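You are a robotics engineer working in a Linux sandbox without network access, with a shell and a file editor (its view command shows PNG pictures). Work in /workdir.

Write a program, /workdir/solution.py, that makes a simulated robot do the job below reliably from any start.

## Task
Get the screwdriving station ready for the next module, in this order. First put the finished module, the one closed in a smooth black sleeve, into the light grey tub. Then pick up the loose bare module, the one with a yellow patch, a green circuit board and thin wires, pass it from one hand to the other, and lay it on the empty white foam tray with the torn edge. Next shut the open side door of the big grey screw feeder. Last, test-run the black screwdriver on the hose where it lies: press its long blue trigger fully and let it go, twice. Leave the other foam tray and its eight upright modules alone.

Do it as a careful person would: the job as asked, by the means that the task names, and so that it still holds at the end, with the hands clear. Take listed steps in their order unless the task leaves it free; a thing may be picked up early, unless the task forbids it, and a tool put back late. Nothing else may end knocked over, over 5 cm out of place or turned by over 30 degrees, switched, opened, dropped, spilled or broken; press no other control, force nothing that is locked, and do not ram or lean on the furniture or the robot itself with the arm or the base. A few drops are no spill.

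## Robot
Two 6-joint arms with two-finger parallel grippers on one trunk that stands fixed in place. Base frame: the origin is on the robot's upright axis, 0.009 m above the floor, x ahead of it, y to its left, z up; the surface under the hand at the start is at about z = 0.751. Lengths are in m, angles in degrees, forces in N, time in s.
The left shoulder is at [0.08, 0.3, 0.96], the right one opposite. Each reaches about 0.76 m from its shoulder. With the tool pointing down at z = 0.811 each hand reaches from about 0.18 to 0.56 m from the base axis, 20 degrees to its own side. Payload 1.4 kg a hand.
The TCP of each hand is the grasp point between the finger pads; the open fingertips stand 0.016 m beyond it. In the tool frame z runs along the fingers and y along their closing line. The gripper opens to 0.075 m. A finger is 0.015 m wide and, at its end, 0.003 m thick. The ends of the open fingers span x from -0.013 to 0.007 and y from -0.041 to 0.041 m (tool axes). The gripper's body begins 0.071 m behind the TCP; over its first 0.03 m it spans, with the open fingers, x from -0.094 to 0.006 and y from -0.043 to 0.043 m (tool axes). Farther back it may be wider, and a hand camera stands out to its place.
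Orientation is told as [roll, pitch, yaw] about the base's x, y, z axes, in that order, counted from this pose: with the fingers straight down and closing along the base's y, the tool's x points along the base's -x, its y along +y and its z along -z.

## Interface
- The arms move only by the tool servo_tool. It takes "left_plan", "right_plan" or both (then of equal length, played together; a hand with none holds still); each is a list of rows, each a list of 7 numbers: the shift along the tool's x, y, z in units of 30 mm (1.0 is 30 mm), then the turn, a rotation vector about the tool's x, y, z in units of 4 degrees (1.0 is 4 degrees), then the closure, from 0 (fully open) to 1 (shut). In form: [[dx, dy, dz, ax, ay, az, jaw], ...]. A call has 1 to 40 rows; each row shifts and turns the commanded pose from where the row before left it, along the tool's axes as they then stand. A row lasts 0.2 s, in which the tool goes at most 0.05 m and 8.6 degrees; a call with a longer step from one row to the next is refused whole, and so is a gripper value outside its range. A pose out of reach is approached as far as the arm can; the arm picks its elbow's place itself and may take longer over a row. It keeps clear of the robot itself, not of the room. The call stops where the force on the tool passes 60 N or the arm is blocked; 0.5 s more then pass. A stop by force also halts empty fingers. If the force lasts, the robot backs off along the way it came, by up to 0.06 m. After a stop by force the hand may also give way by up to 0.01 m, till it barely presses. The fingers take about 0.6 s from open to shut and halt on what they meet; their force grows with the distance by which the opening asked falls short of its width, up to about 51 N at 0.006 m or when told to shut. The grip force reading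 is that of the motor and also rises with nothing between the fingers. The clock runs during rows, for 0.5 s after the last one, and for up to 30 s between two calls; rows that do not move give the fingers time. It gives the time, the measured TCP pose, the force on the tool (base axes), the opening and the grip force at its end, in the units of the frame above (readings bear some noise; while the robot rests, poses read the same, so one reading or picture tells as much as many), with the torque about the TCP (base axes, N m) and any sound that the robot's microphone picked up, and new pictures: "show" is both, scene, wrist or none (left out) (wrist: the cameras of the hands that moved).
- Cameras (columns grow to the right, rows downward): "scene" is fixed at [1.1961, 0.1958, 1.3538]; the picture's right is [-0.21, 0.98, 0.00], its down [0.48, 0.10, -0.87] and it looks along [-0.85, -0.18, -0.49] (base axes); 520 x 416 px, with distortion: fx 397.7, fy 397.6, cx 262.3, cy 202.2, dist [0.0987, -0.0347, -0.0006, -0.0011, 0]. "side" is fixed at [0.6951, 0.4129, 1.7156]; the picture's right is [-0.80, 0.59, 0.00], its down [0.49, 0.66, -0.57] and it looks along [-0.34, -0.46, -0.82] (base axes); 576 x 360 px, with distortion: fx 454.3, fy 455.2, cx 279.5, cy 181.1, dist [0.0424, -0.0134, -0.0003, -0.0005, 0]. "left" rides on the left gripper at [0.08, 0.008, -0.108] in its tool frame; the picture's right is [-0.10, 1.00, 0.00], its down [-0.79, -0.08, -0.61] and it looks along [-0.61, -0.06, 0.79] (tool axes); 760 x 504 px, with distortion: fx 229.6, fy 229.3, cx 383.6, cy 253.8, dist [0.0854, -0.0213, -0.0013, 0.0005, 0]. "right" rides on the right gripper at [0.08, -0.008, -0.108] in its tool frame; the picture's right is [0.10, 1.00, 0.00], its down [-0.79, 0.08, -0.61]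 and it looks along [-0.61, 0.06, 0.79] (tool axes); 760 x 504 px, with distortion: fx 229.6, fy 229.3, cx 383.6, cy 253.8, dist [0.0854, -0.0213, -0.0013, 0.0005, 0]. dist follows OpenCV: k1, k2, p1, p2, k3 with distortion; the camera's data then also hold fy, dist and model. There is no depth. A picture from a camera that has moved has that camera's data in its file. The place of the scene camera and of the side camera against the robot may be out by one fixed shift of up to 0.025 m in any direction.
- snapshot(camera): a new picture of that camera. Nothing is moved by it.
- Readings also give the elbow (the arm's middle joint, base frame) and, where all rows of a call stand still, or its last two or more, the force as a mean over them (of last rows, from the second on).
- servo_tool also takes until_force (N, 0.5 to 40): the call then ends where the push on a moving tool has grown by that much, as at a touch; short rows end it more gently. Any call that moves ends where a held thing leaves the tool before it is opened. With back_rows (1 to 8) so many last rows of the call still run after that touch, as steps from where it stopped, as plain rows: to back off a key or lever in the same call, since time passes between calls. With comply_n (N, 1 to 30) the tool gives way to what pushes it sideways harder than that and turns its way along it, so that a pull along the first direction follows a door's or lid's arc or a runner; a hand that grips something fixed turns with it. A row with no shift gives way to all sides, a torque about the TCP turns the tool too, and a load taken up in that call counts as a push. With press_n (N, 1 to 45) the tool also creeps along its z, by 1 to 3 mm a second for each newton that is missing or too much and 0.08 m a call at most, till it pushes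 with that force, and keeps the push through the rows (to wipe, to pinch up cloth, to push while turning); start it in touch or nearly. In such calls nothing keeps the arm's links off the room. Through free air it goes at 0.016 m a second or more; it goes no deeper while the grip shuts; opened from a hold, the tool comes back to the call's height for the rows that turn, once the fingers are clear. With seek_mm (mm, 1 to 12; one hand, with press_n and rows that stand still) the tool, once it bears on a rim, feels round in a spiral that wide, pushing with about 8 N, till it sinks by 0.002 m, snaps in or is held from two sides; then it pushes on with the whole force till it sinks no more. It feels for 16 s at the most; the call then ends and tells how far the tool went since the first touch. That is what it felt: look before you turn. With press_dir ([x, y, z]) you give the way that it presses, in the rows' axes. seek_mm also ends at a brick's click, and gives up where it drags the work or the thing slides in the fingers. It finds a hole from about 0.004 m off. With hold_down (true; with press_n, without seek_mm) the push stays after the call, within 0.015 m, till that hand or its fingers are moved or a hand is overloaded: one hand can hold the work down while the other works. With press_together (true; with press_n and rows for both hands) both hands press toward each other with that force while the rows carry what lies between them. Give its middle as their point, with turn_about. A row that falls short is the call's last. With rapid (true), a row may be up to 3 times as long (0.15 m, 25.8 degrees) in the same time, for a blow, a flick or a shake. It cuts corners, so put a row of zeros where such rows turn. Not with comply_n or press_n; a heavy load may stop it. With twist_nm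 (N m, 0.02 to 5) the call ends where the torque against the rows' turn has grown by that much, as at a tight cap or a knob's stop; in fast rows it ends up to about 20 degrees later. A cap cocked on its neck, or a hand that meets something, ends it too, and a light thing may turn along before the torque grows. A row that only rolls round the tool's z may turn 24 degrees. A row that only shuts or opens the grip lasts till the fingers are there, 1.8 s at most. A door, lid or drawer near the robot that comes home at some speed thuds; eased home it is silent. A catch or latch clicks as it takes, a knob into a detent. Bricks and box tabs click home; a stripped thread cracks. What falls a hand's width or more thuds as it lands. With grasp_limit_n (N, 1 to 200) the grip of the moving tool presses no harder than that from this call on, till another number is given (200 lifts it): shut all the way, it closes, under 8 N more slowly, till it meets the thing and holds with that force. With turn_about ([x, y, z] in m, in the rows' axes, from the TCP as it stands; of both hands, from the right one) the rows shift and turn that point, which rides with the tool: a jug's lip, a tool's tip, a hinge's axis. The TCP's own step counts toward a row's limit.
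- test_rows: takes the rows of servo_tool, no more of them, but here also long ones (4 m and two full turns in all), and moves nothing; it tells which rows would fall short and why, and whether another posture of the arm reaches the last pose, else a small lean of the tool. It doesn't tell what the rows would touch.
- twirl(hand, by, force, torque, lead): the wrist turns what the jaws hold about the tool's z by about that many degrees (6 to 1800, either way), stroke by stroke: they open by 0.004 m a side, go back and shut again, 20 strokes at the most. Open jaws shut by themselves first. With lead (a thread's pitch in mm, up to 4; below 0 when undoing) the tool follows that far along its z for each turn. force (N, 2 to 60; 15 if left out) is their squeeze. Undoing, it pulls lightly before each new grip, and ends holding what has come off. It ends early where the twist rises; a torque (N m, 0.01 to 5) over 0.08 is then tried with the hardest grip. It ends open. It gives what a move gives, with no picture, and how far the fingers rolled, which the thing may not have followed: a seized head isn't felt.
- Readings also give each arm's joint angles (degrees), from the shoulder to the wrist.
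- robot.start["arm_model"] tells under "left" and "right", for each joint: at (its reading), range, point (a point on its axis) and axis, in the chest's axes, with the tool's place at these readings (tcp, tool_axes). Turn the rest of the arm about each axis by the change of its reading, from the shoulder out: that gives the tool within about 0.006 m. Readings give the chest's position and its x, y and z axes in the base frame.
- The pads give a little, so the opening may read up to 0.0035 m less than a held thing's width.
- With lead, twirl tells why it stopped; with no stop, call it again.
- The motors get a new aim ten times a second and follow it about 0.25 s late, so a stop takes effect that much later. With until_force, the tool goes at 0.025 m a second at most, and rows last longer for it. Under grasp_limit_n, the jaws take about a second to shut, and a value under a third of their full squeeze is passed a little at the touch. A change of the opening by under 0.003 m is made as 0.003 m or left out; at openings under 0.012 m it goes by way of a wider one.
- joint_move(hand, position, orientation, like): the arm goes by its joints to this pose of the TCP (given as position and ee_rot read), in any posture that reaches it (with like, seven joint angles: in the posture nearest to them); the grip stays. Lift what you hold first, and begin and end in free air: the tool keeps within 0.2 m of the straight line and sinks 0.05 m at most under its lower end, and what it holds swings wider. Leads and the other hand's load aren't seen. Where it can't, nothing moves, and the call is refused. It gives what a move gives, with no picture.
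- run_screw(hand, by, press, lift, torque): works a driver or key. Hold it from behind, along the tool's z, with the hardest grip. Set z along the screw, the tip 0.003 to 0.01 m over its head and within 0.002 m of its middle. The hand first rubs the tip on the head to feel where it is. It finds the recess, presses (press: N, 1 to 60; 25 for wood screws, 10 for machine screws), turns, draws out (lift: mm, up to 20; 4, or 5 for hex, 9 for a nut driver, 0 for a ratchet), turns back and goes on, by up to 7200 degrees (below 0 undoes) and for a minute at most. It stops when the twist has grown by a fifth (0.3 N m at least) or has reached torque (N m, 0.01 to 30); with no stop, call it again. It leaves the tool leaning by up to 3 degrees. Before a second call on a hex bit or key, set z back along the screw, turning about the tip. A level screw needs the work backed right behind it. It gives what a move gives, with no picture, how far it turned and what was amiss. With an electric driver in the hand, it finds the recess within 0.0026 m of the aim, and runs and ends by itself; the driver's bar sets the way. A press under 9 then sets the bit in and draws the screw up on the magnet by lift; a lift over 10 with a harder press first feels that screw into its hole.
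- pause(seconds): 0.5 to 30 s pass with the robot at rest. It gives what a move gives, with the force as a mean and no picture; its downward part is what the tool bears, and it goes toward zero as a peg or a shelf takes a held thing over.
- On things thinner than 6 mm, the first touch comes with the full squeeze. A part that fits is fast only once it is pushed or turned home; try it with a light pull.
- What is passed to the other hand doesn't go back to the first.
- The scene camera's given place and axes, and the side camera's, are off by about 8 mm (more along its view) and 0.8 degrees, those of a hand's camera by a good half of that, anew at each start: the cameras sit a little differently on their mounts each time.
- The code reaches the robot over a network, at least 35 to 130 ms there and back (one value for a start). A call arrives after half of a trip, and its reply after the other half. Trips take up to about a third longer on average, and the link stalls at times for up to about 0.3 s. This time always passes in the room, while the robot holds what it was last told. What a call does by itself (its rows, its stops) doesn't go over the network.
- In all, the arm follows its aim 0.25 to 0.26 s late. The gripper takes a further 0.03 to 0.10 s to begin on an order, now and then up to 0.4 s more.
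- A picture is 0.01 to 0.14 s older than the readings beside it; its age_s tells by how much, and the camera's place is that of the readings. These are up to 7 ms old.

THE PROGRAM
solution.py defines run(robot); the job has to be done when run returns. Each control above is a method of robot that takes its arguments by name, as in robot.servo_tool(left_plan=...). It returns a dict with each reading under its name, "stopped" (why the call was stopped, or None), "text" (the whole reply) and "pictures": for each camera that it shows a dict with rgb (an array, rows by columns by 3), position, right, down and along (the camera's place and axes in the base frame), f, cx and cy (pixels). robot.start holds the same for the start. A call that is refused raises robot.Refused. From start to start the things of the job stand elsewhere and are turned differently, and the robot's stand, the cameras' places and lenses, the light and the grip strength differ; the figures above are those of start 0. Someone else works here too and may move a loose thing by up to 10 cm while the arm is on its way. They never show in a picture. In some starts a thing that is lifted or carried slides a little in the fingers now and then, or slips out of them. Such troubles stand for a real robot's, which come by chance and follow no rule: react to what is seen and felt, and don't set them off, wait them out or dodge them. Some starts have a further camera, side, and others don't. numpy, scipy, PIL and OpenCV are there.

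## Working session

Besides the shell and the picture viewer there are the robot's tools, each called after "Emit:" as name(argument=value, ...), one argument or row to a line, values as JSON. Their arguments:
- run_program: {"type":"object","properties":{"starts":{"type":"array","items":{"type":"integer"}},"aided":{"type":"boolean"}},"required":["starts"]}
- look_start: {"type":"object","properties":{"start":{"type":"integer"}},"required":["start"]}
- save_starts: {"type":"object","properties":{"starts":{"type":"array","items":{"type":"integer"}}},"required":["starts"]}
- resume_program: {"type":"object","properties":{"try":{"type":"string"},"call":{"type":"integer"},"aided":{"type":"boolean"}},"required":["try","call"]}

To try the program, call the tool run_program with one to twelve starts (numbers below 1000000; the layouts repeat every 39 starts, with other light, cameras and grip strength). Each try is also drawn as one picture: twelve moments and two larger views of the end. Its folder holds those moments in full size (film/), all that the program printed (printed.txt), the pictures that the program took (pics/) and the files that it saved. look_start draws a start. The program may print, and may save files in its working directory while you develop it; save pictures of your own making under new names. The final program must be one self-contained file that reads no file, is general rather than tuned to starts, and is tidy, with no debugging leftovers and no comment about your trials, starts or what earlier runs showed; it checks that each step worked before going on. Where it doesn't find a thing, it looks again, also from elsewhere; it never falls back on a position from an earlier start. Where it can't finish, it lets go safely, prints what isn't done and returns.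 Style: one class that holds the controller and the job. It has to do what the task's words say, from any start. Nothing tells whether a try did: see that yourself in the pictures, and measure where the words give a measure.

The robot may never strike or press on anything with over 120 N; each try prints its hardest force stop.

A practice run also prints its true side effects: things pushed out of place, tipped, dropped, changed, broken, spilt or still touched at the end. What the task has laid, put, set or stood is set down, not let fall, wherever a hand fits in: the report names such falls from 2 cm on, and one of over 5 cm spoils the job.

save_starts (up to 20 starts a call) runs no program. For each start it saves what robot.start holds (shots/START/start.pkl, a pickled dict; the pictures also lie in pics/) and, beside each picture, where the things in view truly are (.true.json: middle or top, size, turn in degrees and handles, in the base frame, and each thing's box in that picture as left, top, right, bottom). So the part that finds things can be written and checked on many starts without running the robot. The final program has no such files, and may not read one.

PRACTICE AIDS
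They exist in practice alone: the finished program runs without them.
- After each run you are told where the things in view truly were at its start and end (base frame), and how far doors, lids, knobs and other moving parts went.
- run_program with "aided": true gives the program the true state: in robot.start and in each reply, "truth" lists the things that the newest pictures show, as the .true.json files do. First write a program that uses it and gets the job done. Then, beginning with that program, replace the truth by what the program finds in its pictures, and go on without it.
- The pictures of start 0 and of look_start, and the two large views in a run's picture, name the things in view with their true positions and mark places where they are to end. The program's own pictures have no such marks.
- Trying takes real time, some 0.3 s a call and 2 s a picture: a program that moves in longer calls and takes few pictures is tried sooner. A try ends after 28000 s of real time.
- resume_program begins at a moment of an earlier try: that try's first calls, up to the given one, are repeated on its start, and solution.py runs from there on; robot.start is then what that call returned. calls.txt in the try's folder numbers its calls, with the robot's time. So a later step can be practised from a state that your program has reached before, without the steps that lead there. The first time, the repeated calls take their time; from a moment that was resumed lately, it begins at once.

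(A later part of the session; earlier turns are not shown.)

Emit:
run_program(
  starts=[242517,466503,646647,610036,842886,231585,343606,465673],
)

```text
start 242517: the program ran to its end; ended at 314 s after 155 calls; force stops 0; side effects: none; picture: runs/042_start242517/film.png
truly, at the start (base frame, m): sleeved module middle [0.409, -0.12, 0.766], turned -58.0 degrees; pass tub middle [0.401, 0.196, 0.776], turned -174.0 degrees; electronics module middle [0.526, 0.014, 0.767], turned -158.0 degrees; torn foam tray middle [0.761, 0.069, 0.765], turned 48.0 degrees; separator door middle [0.685, -0.21, 0.972], turned to 34.8 degrees (shut 0.0, open 110.0); screwdriver trigger middle [0.505, -0.279, 0.801], turned to -0.0 degrees (shut 0.0, open 3.0); screwdriver direction switch middle [0.457, -0.317, 0.798], slid to -0.004 (shut -0.004, open 0.004); auto-feed screwdriver middle [0.544, -0.226, 0.78], turned -138.0 degrees; clear screw tube middle [0.566, -0.271, 0.821]; screwdriver hose bundle middle [0.596, -0.369, 0.765]; round sticker middle [0.627, 0.17, 0.758], turned -18.0 degrees; tape strip middle [0.583, 0.104, 0.758], turned -88.0 degrees; feeder power switch middle [0.652, -0.387, 1.073], turned to 24.0 degrees (shut -24.0, open 24.0); vibration dial middle [0.675, -0.315, 1.066], turned to 0.0 degrees (shut -110.0, open 110.0); screw feeder middle [0.782, -0.356, 0.908], turned -171.0 degrees; counter reset button middle [0.719, -0.371, 1.06], slid to -0.0 (shut 0.0, open 0.002)
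truly, at the end (base frame, m): sleeved module middle [0.4, 0.197, 0.77], turned -90.0 degrees; pass tub middle [0.401, 0.196, 0.776], turned -174.0 degrees; electronics module middle [0.751, 0.085, 0.781], turned -13.0 degrees; torn foam tray middle [0.761, 0.069, 0.765], turned 48.0 degrees; separator door middle [0.68, -0.247, 0.972], turned to 0.0 degrees (shut 0.0, open 110.0); screwdriver trigger middle [0.505, -0.279, 0.801], turned to -0.0 degrees (shut 0.0, open 3.0); screwdriver direction switch middle [0.457, -0.317, 0.798], slid to -0.004 (shut -0.004, open 0.004); module holder middle [0.536, 0.675, 0.772], turned -85.0 degrees; clear screw tube middle [0.566, -0.271, 0.821]; auto-feed screwdriver middle [0.544, -0.226, 0.78], turned -138.0 degrees; screwdriver hose bundle middle [0.596, -0.369, 0.765]
truly, parts that move: separator door turns from 0 (shut) to 110 (open) degrees: 34.8 at the start, 0 to 34.8 on the way, 0 at the end; screwdriver trigger turns from 0 (shut) to 3 (open) degrees: -0 at the start, -0 to 3.4 on the way, -0 at the end; screwdriver direction switch slides from -4 (shut) to 4 (open) mm: -4 at the start, -4 to -4 on the way, -4 at the end; feeder power switch turns from -24 (shut) to 24 (open) degrees: 24 at the start, 24 to 24 on the way, 24 at the end; vibration dial turns from -110 (shut) to 110 (open) degrees: 0 at the start, 0 to 0 on the way, -0 at the end; counter reset button slides from 0 (shut) to 2 (open) mm: -0 at the start, -0 to -0 on the way, -0 at the end; manual feed button slides from 0 (shut) to 2 (open) mm: -0 at the start, -0 to -0 on the way, -0 at the end; change bit button slides from 0 (shut) to 2 (open) mm: -0 at the start, -0 to -0 on the way, -0 at the end
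The job is done.

start 466503: the program ran to its end; ended at 286 s after 143 calls; force stops 0; side effects: none; picture: runs/042_start466503/film.png
truly, at the start (base frame, m): sleeved module middle [0.335, -0.152, 0.773], turned -58.0 degrees; pass tub middle [0.495, 0.119, 0.782], turned -96.0 degrees; electronics module middle [0.333, -0.017, 0.773], turned -154.0 degrees; torn foam tray middle [0.684, 0.038, 0.771], turned -58.0 degrees; separator door middle [0.61, -0.243, 0.978], turned to 33.0 degrees (shut 0.0, open 110.0); screwdriver trigger middle [0.431, -0.31, 0.807], turned to -0.0 degrees (shut 0.0, open 3.0); screwdriver direction switch middle [0.383, -0.348, 0.804], slid to -0.004 (shut -0.004, open 0.004); auto-feed screwdriver middle [0.469, -0.257, 0.786], turned -138.0 degrees; clear screw tube middle [0.492, -0.302, 0.827]; round sticker middle [0.552, 0.139, 0.764], turned -18.0 degrees; screwdriver hose bundle middle [0.514, -0.426, 0.772]; tape strip middle [0.509, 0.073, 0.764], turned -88.0 degrees; vibration dial middle [0.601, -0.346, 1.072], turned to 0.0 degrees (shut -110.0, open 110.0); feeder power switch middle [0.578, -0.418, 1.079], turned to 24.0 degrees (shut -24.0, open 24.0); module holder middle [0.461, 0.644, 0.78], turned -85.0 degrees; reject tub middle [0.684, 0.535, 0.782], turned -84.0 degrees
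truly, at the end (base frame, m): sleeved module middle [0.491, 0.118, 0.777], turned -9.0 degrees; pass tub middle [0.495, 0.119, 0.782], turned -96.0 degrees; electronics module middle [0.699, 0.049, 0.787], turned -34.0 degrees; torn foam tray middle [0.685, 0.037, 0.771], turned -58.0 degrees; separator door middle [0.606, -0.278, 0.978], turned to -0.0 degrees (shut 0.0, open 110.0); screwdriver trigger middle [0.431, -0.31, 0.807], turned to -0.0 degrees (shut 0.0, open 3.0); screwdriver direction switch middle [0.383, -0.348, 0.804], slid to -0.004 (shut -0.004, open 0.004); clear screw tube middle [0.492, -0.303, 0.827]; module holder middle [0.461, 0.644, 0.78], turned -85.0 degrees; screwdriver hose bundle middle [0.514, -0.426, 0.772]; auto-feed screwdriver middle [0.469, -0.257, 0.786], turned -138.0 degrees; feeder power switch middle [0.578, -0.418, 1.079], turned to 24.0 degrees (shut -24.0, open 24.0); vibration dial middle [0.601, -0.346, 1.072], turned to -0.0 degrees (shut -110.0, open 110.0); counter reset button middle [0.645, -0.402, 1.066], slid to -0.0 (shut 0.0, open 0.002)
truly, parts that move: separator door turns from 0 (shut) to 110 (open) degrees: 33 at the start, -0 to 33 on the way, -0 at the end; screwdriver trigger turns from 0 (shut) to 3 (open) degrees: -0 at the start, -0 to 3.4 on the way, -0 at the end; screwdriver direction switch slides from -4 (shut) to 4 (open) mm: -4 at the start, -4 to -4 on the way, -4 at the end; vibration dial turns from -110 (shut) to 110 (open) degrees: 0 at the start, 0 to 0 on the way, -0 at the end; feeder power switch turns from -24 (shut) to 24 (open) degrees: 24 at the start, 24 to 24 on the way, 24 at the end; manual feed button slides from 0 (shut) to 2 (open) mm: -0 at the start, -0 to -0 on the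 way, -0 at the end; counter reset button slides from 0 (shut) to 2 (open) mm: -0 at the start, -0 to -0 on the way, -0 at the end; change bit button slides from 0 (shut) to 2 (open) mm: -0 at the start, -0 to -0 on the way, -0 at the end
The job is done.

start 646647: the program ran to its end; ended at 294 s after 150 calls; force stops 0; side effects: none; picture: runs/042_start646647/film.png
truly, at the start (base frame, m): sleeved module middle [0.347, -0.108, 0.776], turned -60.0 degrees; pass tub middle [0.358, 0.245, 0.786], turned -121.0 degrees; electronics module middle [0.262, -0.023, 0.777], turned -93.0 degrees; torn foam tray middle [0.626, -0.049, 0.775], turned -94.0 degrees; separator door middle [0.621, -0.206, 0.982], turned to 40.0 degrees (shut 0.0, open 110.0); screwdriver trigger middle [0.435, -0.271, 0.811], turned to -0.0 degrees (shut 0.0, open 3.0); screwdriver direction switch middle [0.386, -0.307, 0.808], slid to -0.004 (shut -0.004, open 0.004); auto-feed screwdriver middle [0.476, -0.22, 0.79], turned -140.0 degrees; clear screw tube middle [0.496, -0.267, 0.831]; screwdriver hose bundle middle [0.5, -0.383, 0.775]; round sticker middle [0.579, 0.171, 0.768], turned -20.0 degrees; tape strip middle [0.532, 0.107, 0.768], turned -91.0 degrees; vibration dial middle [0.603, -0.316, 1.076], turned to 0.0 degrees (shut -110.0, open 110.0); screw feeder middle [0.708, -0.362, 0.918], turned -174.0 degrees; module holder middle [0.513, 0.68, 0.784], turned -87.0 degrees; manual feed button middle [0.731, -0.233, 0.826], slid to -0.0 (shut 0.0, open 0.002)
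truly, at the end (base frame, m): sleeved module middle [0.357, 0.247, 0.781], turned -40.0 degrees; pass tub middle [0.358, 0.245, 0.786], turned -121.0 degrees; electronics module middle [0.639, -0.037, 0.791], turned -22.0 degrees; torn foam tray middle [0.626, -0.049, 0.775], turned -94.0 degrees; separator door middle [0.612, -0.249, 0.982], turned to -0.0 degrees (shut 0.0, open 110.0); screwdriver trigger middle [0.435, -0.271, 0.811], turned to -0.0 degrees (shut 0.0, open 3.0); screwdriver direction switch middle [0.386, -0.307, 0.808], slid to -0.004 (shut -0.004, open 0.004); screwdriver hose bundle middle [0.5, -0.383, 0.775]; clear screw tube middle [0.496, -0.267, 0.831]; feeder power switch middle [0.577, -0.386, 1.083], turned to 24.0 degrees (shut -24.0, open 24.0); auto-feed screwdriver middle [0.476, -0.22, 0.79], turned -140.0 degrees; module holder middle [0.513, 0.68, 0.784], turned -87.0 degrees; vibration dial middle [0.603, -0.316, 1.076], turned to -0.0 degrees (shut -110.0, open 110.0)
truly, parts that move: separator door turns from 0 (shut) to 110 (open) degrees: 40 at the start, -0 to 40 on the way, -0 at the end; screwdriver trigger turns from 0 (shut) to 3 (open) degrees: -0 at the start, -0 to 3.4 on the way, -0 at the end; screwdriver direction switch slides from -4 (shut) to 4 (open) mm: -4 at the start, -4 to -4 on the way, -4 at the end; vibration dial turns from -110 (shut) to 110 (open) degrees: 0 at the start, 0 to 0 on the way, -0 at the end; manual feed button slides from 0 (shut) to 2 (open) mm: -0 at the start, -0 to -0 on the way, -0 at the end; change bit button slides from 0 (shut) to 2 (open) mm: -0 at the start, -0 to -0 on the way, -0 at the end; feeder power switch turns from -24 (shut) to 24 (open) degrees: 24 at the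 start, 24 to 24 on the way, 24 at the end; counter reset button slides from 0 (shut) to 2 (open) mm: -0 at the start, -0 to -0 on the way, -0 at the end
The job is done.

start 610036: the program ran to its end; ended at 283 s after 143 calls; force stops 0; side effects: none; picture: runs/042_start610036/film.png
truly, at the start (base frame, m): sleeved module middle [0.417, -0.082, 0.777], turned -53.0 degrees; pass tub middle [0.423, 0.158, 0.787], turned 98.0 degrees; electronics module middle [0.529, 0.026, 0.777], turned -110.0 degrees; torn foam tray middle [0.667, 0.128, 0.775], turned 93.0 degrees; separator door middle [0.702, -0.142, 0.982], turned to 43.6 degrees (shut 0.0, open 110.0); screwdriver trigger middle [0.524, -0.233, 0.811], turned to -0.0 degrees (shut 0.0, open 3.0); screwdriver direction switch middle [0.479, -0.274, 0.808], slid to -0.004 (shut -0.004, open 0.004); auto-feed screwdriver middle [0.559, -0.177, 0.79], turned -133.0 degrees; clear screw tube middle [0.584, -0.221, 0.831]; screwdriver hose bundle middle [0.616, -0.338, 0.776]; tape strip middle [0.574, 0.154, 0.769], turned -84.0 degrees; round sticker middle [0.612, 0.223, 0.769], turned -13.0 degrees; feeder power switch middle [0.678, -0.33, 1.083], turned to 24.0 degrees (shut -24.0, open 24.0); vibration dial middle [0.696, -0.257, 1.077], turned to 0.0 degrees (shut -110.0, open 110.0); screw feeder middle [0.806, -0.29, 0.918], turned -167.0 degrees; counter reset button middle [0.744, -0.309, 1.07], slid to -0.0 (shut 0.0, open 0.002)
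truly, at the end (base frame, m): sleeved module middle [0.43, 0.158, 0.781], turned 10.0 degrees; pass tub middle [0.423, 0.158, 0.787], turned 98.0 degrees; electronics module middle [0.668, 0.13, 0.79], turned -34.0 degrees; torn foam tray middle [0.667, 0.128, 0.775], turned 93.0 degrees; separator door middle [0.696, -0.189, 0.982], turned to -0.0 degrees (shut 0.0, open 110.0); screwdriver trigger middle [0.524, -0.233, 0.811], turned to -0.0 degrees (shut 0.0, open 3.0); screwdriver direction switch middle [0.479, -0.274, 0.808], slid to -0.004 (shut -0.004, open 0.004); module holder middle [0.485, 0.72, 0.783], turned -80.0 degrees
truly, parts that move: separator door turns from 0 (shut) to 110 (open) degrees: 43.6 at the start, -0 to 43.6 on the way, -0 at the end; screwdriver trigger turns from 0 (shut) to 3 (open) degrees: -0 at the start, -0 to 3.4 on the way, -0 at the end; screwdriver direction switch slides from -4 (shut) to 4 (open) mm: -4 at the start, -4 to -4 on the way, -4 at the end; feeder power switch turns from -24 (shut) to 24 (open) degrees: 24 at the start, 24 to 24 on the way, 24 at the end; vibration dial turns from -110 (shut) to 110 (open) degrees: 0 at the start, 0 to 0 on the way, -0 at the end; counter reset button slides from 0 (shut) to 2 (open) mm: -0 at the start, -0 to -0 on the way, -0 at the end; manual feed button slides from 0 (shut) to 2 (open) mm: -0 at the start, -0 to -0 on the way, -0 at the end; change bit button slides from 0 (shut) to 2 (open) mm: -0 at the start, -0 to -0 on the way, -0 at the end
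The job is done.

start 842886: the program ran to its end; ended at 337 s after 177 calls; force stops 0; side effects: none; picture: runs/042_start842886/film.png
truly, at the start (base frame, m): sleeved module middle [0.385, -0.067, 0.775], turned -53.0 degrees; pass tub middle [0.39, 0.267, 0.783], turned -24.0 degrees; electronics module middle [0.267, 0.11, 0.775], turned 117.0 degrees; torn foam tray middle [0.663, 0.154, 0.773], turned -128.0 degrees; separator door middle [0.671, -0.126, 0.98], turned to 44.0 degrees (shut 0.0, open 110.0); screwdriver trigger middle [0.492, -0.218, 0.809], turned to -0.0 degrees (shut 0.0, open 3.0); screwdriver direction switch middle [0.447, -0.259, 0.806], slid to -0.004 (shut -0.004, open 0.004); clear screw tube middle [0.552, -0.206, 0.829]; auto-feed screwdriver middle [0.527, -0.162, 0.788], turned -133.0 degrees; screwdriver hose bundle middle [0.58, -0.322, 0.774]; round sticker middle [0.58, 0.238, 0.766], turned -13.0 degrees; tape strip middle [0.541, 0.169, 0.766], turned -84.0 degrees; feeder power switch middle [0.647, -0.315, 1.081], turned to 24.0 degrees (shut -24.0, open 24.0); vibration dial middle [0.664, -0.241, 1.074], turned to 0.0 degrees (shut -110.0, open 110.0); screw feeder middle [0.774, -0.274, 0.916], turned -167.0 degrees; counter reset button middle [0.713, -0.294, 1.068], slid to -0.0 (shut 0.0, open 0.002)
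truly, at the end (base frame, m): sleeved module middle [0.389, 0.269, 0.779], turned 71.0 degrees; pass tub middle [0.39, 0.267, 0.783], turned -24.0 degrees; electronics module middle [0.675, 0.157, 0.789], turned -4.0 degrees; torn foam tray middle [0.663, 0.154, 0.773], turned -128.0 degrees; separator door middle [0.665, -0.173, 0.98], turned to 0.0 degrees (shut 0.0, open 110.0); screwdriver trigger middle [0.492, -0.218, 0.809], turned to -0.0 degrees (shut 0.0, open 3.0); screwdriver direction switch middle [0.447, -0.259, 0.806], slid to -0.004 (shut -0.004, open 0.004); module holder middle [0.451, 0.736, 0.781], turned -80.0 degrees; screwdriver hose bundle middle [0.58, -0.322, 0.774]
truly, parts that move: separator door turns from 0 (shut) to 110 (open) degrees: 44 at the start, 0 to 44 on the way, 0 at the end; screwdriver trigger turns from 0 (shut) to 3 (open) degrees: -0 at the start, -0 to 3.4 on the way, -0 at the end; screwdriver direction switch slides from -4 (shut) to 4 (open) mm: -4 at the start, -4 to -4 on the way, -4 at the end; feeder power switch turns from -24 (shut) to 24 (open) degrees: 24 at the start, 24 to 24 on the way, 24 at the end; vibration dial turns from -110 (shut) to 110 (open) degrees: 0 at the start, 0 to 0 on the way, -0 at the end; counter reset button slides from 0 (shut) to 2 (open) mm: -0 at the start, -0 to -0 on the way, -0 at the end; manual feed button slides from 0 (shut) to 2 (open) mm: -0 at the start, -0 to -0 on the way, -0 at the end; change bit button slides from 0 (shut) to 2 (open) mm: -0 at the start, -0 to -0 on the way, -0 at the end
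The job is done.

start 231585: the program ran to its end; ended at 297 s after 141 calls; force stops 0; side effects: none; picture: runs/042_start231585/film.png
truly, at the start (base frame, m): sleeved module middle [0.356, -0.103, 0.775], turned -61.0 degrees; pass tub middle [0.373, 0.246, 0.784], turned 95.0 degrees; electronics module middle [0.447, 0.105, 0.775], turned 139.0 degrees; torn foam tray middle [0.685, 0.033, 0.774], turned 93.0 degrees; separator door middle [0.628, -0.204, 0.981], turned to 40.0 degrees (shut 0.0, open 110.0); screwdriver trigger middle [0.441, -0.266, 0.809], turned to -0.0 degrees (shut 0.0, open 3.0); screwdriver direction switch middle [0.391, -0.301, 0.806], slid to -0.004 (shut -0.004, open 0.004); auto-feed screwdriver middle [0.483, -0.216, 0.788], turned -141.0 degrees; clear screw tube middle [0.502, -0.263, 0.829]; screwdriver hose bundle middle [0.514, -0.384, 0.774]; round sticker middle [0.591, 0.173, 0.767], turned -21.0 degrees; tape strip middle [0.543, 0.11, 0.767], turned -92.0 degrees; feeder power switch middle [0.581, -0.384, 1.081], turned to 24.0 degrees (shut -24.0, open 24.0); vibration dial middle [0.608, -0.313, 1.075], turned to 0.0 degrees (shut -110.0, open 110.0); screw feeder middle [0.713, -0.361, 0.917], turned -175.0 degrees; counter reset button middle [0.649, -0.372, 1.068], slid to -0.0 (shut 0.0, open 0.002)
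truly, at the end (base frame, m): sleeved module middle [0.373, 0.246, 0.779], turned 10.0 degrees; pass tub middle [0.373, 0.246, 0.784], turned 95.0 degrees; electronics module middle [0.691, 0.035, 0.789], turned -28.0 degrees; torn foam tray middle [0.685, 0.033, 0.774], turned 93.0 degrees; separator door middle [0.618, -0.246, 0.981], turned to 0.0 degrees (shut 0.0, open 110.0); screwdriver trigger middle [0.441, -0.266, 0.809], turned to -0.0 degrees (shut 0.0, open 3.0); screwdriver direction switch middle [0.391, -0.301, 0.806], slid to -0.004 (shut -0.004, open 0.004); screwdriver hose bundle middle [0.514, -0.384, 0.774]; clear screw tube middle [0.502, -0.263, 0.83]; feeder power switch middle [0.581, -0.384, 1.081], turned to 24.0 degrees (shut -24.0, open 24.0); auto-feed screwdriver middle [0.483, -0.216, 0.788], turned -141.0 degrees; module holder middle [0.532, 0.684, 0.783], turned -88.0 degrees; vibration dial middle [0.608, -0.313, 1.075], turned to -0.0 degrees (shut -110.0, open 110.0)
truly, parts that move: separator door turns from 0 (shut) to 110 (open) degrees: 40 at the start, 0 to 40 on the way, 0 at the end; screwdriver trigger turns from 0 (shut) to 3 (open) degrees: -0 at the start, -0 to 3.4 on the way, -0 at the end; screwdriver direction switch slides from -4 (shut) to 4 (open) mm: -4 at the start, -4 to -4 on the way, -4 at the end; feeder power switch turns from -24 (shut) to 24 (open) degrees: 24 at the start, 24 to 24 on the way, 24 at the end; vibration dial turns from -110 (shut) to 110 (open) degrees: 0 at the start, 0 to 0 on the way, -0 at the end; counter reset button slides from 0 (shut) to 2 (open) mm: -0 at the start, -0 to -0 on the way, -0 at the end; manual feed button slides from 0 (shut) to 2 (open) mm: -0 at the start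, -0 to -0 on the way, -0 at the end; change bit button slides from 0 (shut) to 2 (open) mm: -0 at the start, -0 to -0 on the way, -0 at the end
The job is done.

start 343606: the program ran to its end; ended at 293 s after 144 calls; force stops 0; side effects: none; picture: runs/042_start343606/film.png
truly, at the start (base frame, m): sleeved module middle [0.352, -0.131, 0.766], turned -63.0 degrees; pass tub middle [0.538, 0.168, 0.773], turned -10.0 degrees; electronics module middle [0.351, 0.083, 0.766], turned 116.0 degrees; torn foam tray middle [0.758, -0.078, 0.764], turned 113.0 degrees; separator door middle [0.621, -0.24, 0.971], turned to 40.0 degrees (shut 0.0, open 110.0); screwdriver trigger middle [0.433, -0.297, 0.8], turned to -0.0 degrees (shut 0.0, open 3.0); screwdriver direction switch middle [0.382, -0.331, 0.797], slid to -0.004 (shut -0.004, open 0.004); auto-feed screwdriver middle [0.476, -0.248, 0.779], turned -143.0 degrees; clear screw tube middle [0.494, -0.295, 0.82]; screwdriver hose bundle middle [0.507, -0.419, 0.765]; round sticker middle [0.595, 0.138, 0.757], turned -23.0 degrees; tape strip middle [0.545, 0.077, 0.757], turned -93.0 degrees; feeder power switch middle [0.569, -0.418, 1.072], turned to 24.0 degrees (shut -24.0, open 24.0); vibration dial middle [0.599, -0.349, 1.065], turned to 0.0 degrees (shut -110.0, open 110.0); counter reset button middle [0.638, -0.408, 1.059], slid to -0.0 (shut 0.0, open 0.002); screw feeder middle [0.702, -0.399, 0.907], turned -176.0 degrees
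truly, at the end (base frame, m): sleeved module middle [0.537, 0.17, 0.77], turned 70.0 degrees; pass tub middle [0.538, 0.168, 0.773], turned -10.0 degrees; electronics module middle [0.731, -0.074, 0.78], turned 0.0 degrees; torn foam tray middle [0.758, -0.078, 0.764], turned 113.0 degrees; separator door middle [0.61, -0.282, 0.971], turned to -0.0 degrees (shut 0.0, open 110.0); screwdriver trigger middle [0.433, -0.297, 0.8], turned to -0.0 degrees (shut 0.0, open 3.0); screwdriver direction switch middle [0.382, -0.331, 0.797], slid to -0.004 (shut -0.004, open 0.004); screwdriver hose bundle middle [0.507, -0.419, 0.765]; clear screw tube middle [0.494, -0.295, 0.82]; feeder power switch middle [0.569, -0.418, 1.072], turned to 24.0 degrees (shut -24.0, open 24.0); auto-feed screwdriver middle [0.476, -0.248, 0.779], turned -143.0 degrees; vibration dial middle [0.599, -0.349, 1.065], turned to -0.0 degrees (shut -110.0, open 110.0); module holder middle [0.55, 0.65, 0.772], turned -90.0 degrees; counter reset button middle [0.638, -0.408, 1.059], slid to -0.0 (shut 0.0, open 0.002)
truly, parts that move: separator door turns from 0 (shut) to 110 (open) degrees: 40 at the start, -0 to 40 on the way, -0 at the end; screwdriver trigger turns from 0 (shut) to 3 (open) degrees: -0 at the start, -0 to 3.4 on the way, -0 at the end; screwdriver direction switch slides from -4 (shut) to 4 (open) mm: -4 at the start, -4 to -4 on the way, -4 at the end; feeder power switch turns from -24 (shut) to 24 (open) degrees: 24 at the start, 24 to 24 on the way, 24 at the end; vibration dial turns from -110 (shut) to 110 (open) degrees: 0 at the start, 0 to 0 on the way, -0 at the end; counter reset button slides from 0 (shut) to 2 (open) mm: -0 at the start, -0 to -0 on the way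, -0 at the end; manual feed button slides from 0 (shut) to 2 (open) mm: -0 at the start, -0 to -0 on the way, -0 at the end; change bit button slides from 0 (shut) to 2 (open) mm: -0 at the start, -0 to -0 on the way, -0 at the end
The job is done.

start 465673: the program ran to its end; ended at 319 s after 158 calls; force stops 0; side effects: none; picture: runs/042_start465673/film.png
truly, at the start (base frame, m): sleeved module middle [0.328, -0.193, 0.769], turned -66.0 degrees; pass tub middle [0.402, -0.016, 0.776], turned -75.0 degrees; electronics module middle [0.264, -0.033, 0.769], turned -124.0 degrees; torn foam tray middle [0.604, -0.068, 0.768], turned 9.0 degrees; separator door middle [0.594, -0.311, 0.974], turned to 45.4 degrees (shut 0.0, open 110.0); screwdriver trigger middle [0.4, -0.363, 0.803], turned to -0.0 degrees (shut 0.0, open 3.0); screwdriver direction switch middle [0.347, -0.394, 0.8], slid to -0.004 (shut -0.004, open 0.004); auto-feed screwdriver middle [0.445, -0.316, 0.782], turned -146.0 degrees; clear screw tube middle [0.461, -0.364, 0.823]; screwdriver hose bundle middle [0.457, -0.483, 0.768]; round sticker middle [0.583, 0.064, 0.761], turned -26.0 degrees; vibration dial middle [0.563, -0.423, 1.069], turned to 0.0 degrees (shut -110.0, open 110.0); module holder middle [0.564, 0.577, 0.774], turned -93.0 degrees; tape strip middle [0.531, 0.005, 0.761], turned -96.0 degrees; feeder power switch middle [0.53, -0.491, 1.075], turned to 24.0 degrees (shut -24.0, open 24.0); screw feeder middle [0.663, -0.479, 0.91], turned -179.0 degrees
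truly, at the end (base frame, m): sleeved module middle [0.4, -0.015, 0.773], turned 10.0 degrees; pass tub middle [0.402, -0.016, 0.776], turned -75.0 degrees; electronics module middle [0.608, -0.059, 0.783], turned -39.0 degrees; torn foam tray middle [0.604, -0.068, 0.768], turned 9.0 degrees; separator door middle [0.577, -0.356, 0.974], turned to 0.0 degrees (shut 0.0, open 110.0); screwdriver trigger middle [0.4, -0.363, 0.803], turned to -0.0 degrees (shut 0.0, open 3.0); screwdriver direction switch middle [0.347, -0.394, 0.8], slid to -0.004 (shut -0.004, open 0.004); clear screw tube middle [0.461, -0.364, 0.823]; screwdriver hose bundle middle [0.457, -0.483, 0.768]; auto-feed screwdriver middle [0.445, -0.316, 0.782], turned -146.0 degrees; feeder power switch middle [0.53, -0.491, 1.075], turned to 24.0 degrees (shut -24.0, open 24.0); vibration dial middle [0.563, -0.423, 1.069], turned to -0.0 degrees (shut -110.0, open 110.0); counter reset button middle [0.599, -0.484, 1.062], slid to -0.0 (shut 0.0, open 0.002); module holder middle [0.564, 0.577, 0.774], turned -93.0 degrees; screw feeder middle [0.663, -0.479, 0.91], turned -179.0 degrees
truly, parts that move: separator door turns from 0 (shut) to 110 (open) degrees: 45.4 at the start, 0 to 45.4 on the way, 0 at the end; screwdriver trigger turns from 0 (shut) to 3 (open) degrees: -0 at the start, -0 to 3.4 on the way, -0 at the end; screwdriver direction switch slides from -4 (shut) to 4 (open) mm: -4 at the start, -4 to -4 on the way, -4 at the end; vibration dial turns from -110 (shut) to 110 (open) degrees: 0 at the start, 0 to 0 on the way, -0 at the end; feeder power switch turns from -24 (shut) to 24 (open) degrees: 24 at the start, 24 to 24 on the way, 24 at the end; counter reset button slides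 from 0 (shut) to 2 (open) mm: -0 at the start, -0 to -0 on the way, -0 at the end; manual feed button slides from 0 (shut) to 2 (open) mm: -0 at the start, -0 to -0 on the way, -0 at the end; change bit button slides from 0 (shut) to 2 (open) mm: -0 at the start, -0 to -0 on the way, -0 at the end
The job is done.
```

View /workdir/runs/042_start842886/film.png

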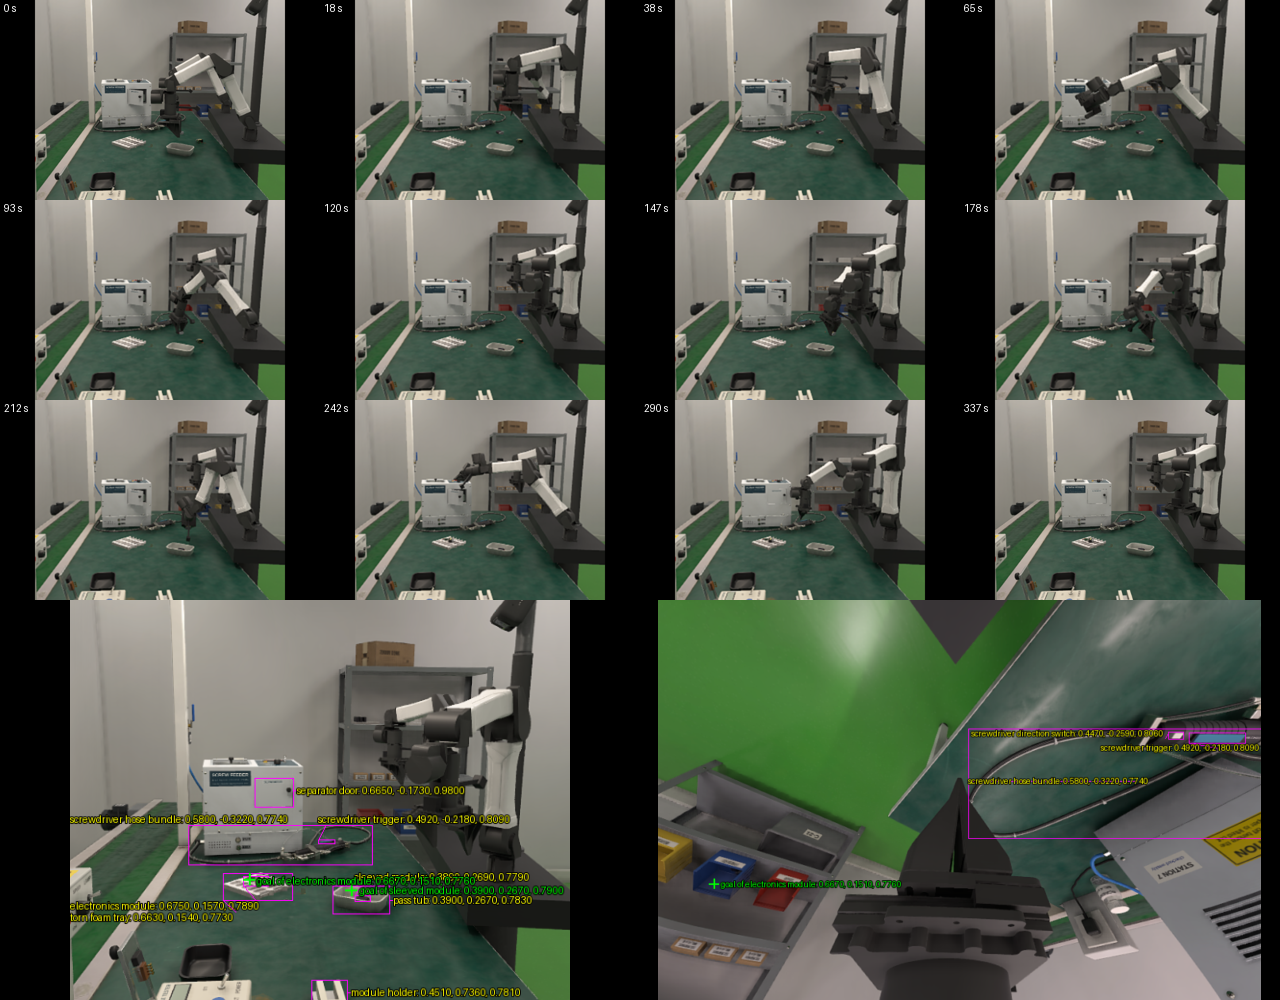

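```bash
cd /workdir && grep -n "The job is done" solution.py; for d in runs/041_* runs/042_*; do echo "$d: $(cat $d/printed.txt | tr '\n' '|')"; done
```

```text
1807:        print("Not done: " + "; ".join(task for _, task in steps) if steps else "The job is done.")
runs/041_start196037: The job is done.|
runs/041_start275937: The job is done.|
runs/041_start361651: The job is done.|
runs/041_start446915: The job is done.|
runs/041_start532624: The job is done.|
runs/041_start725095: The job is done.|
runs/041_start788150: The job is done.|
runs/041_start901364: The job is done.|
runs/042_start231585: The job is done.|
runs/042_start242517: The job is done.|
runs/042_start343606: The job is done.|
runs/042_start465673: The job is done.|
runs/042_start466503: The job is done.|
runs/042_start610036: The job is done.|
runs/042_start646647: The job is done.|
runs/042_start842886: The job is done.|
```

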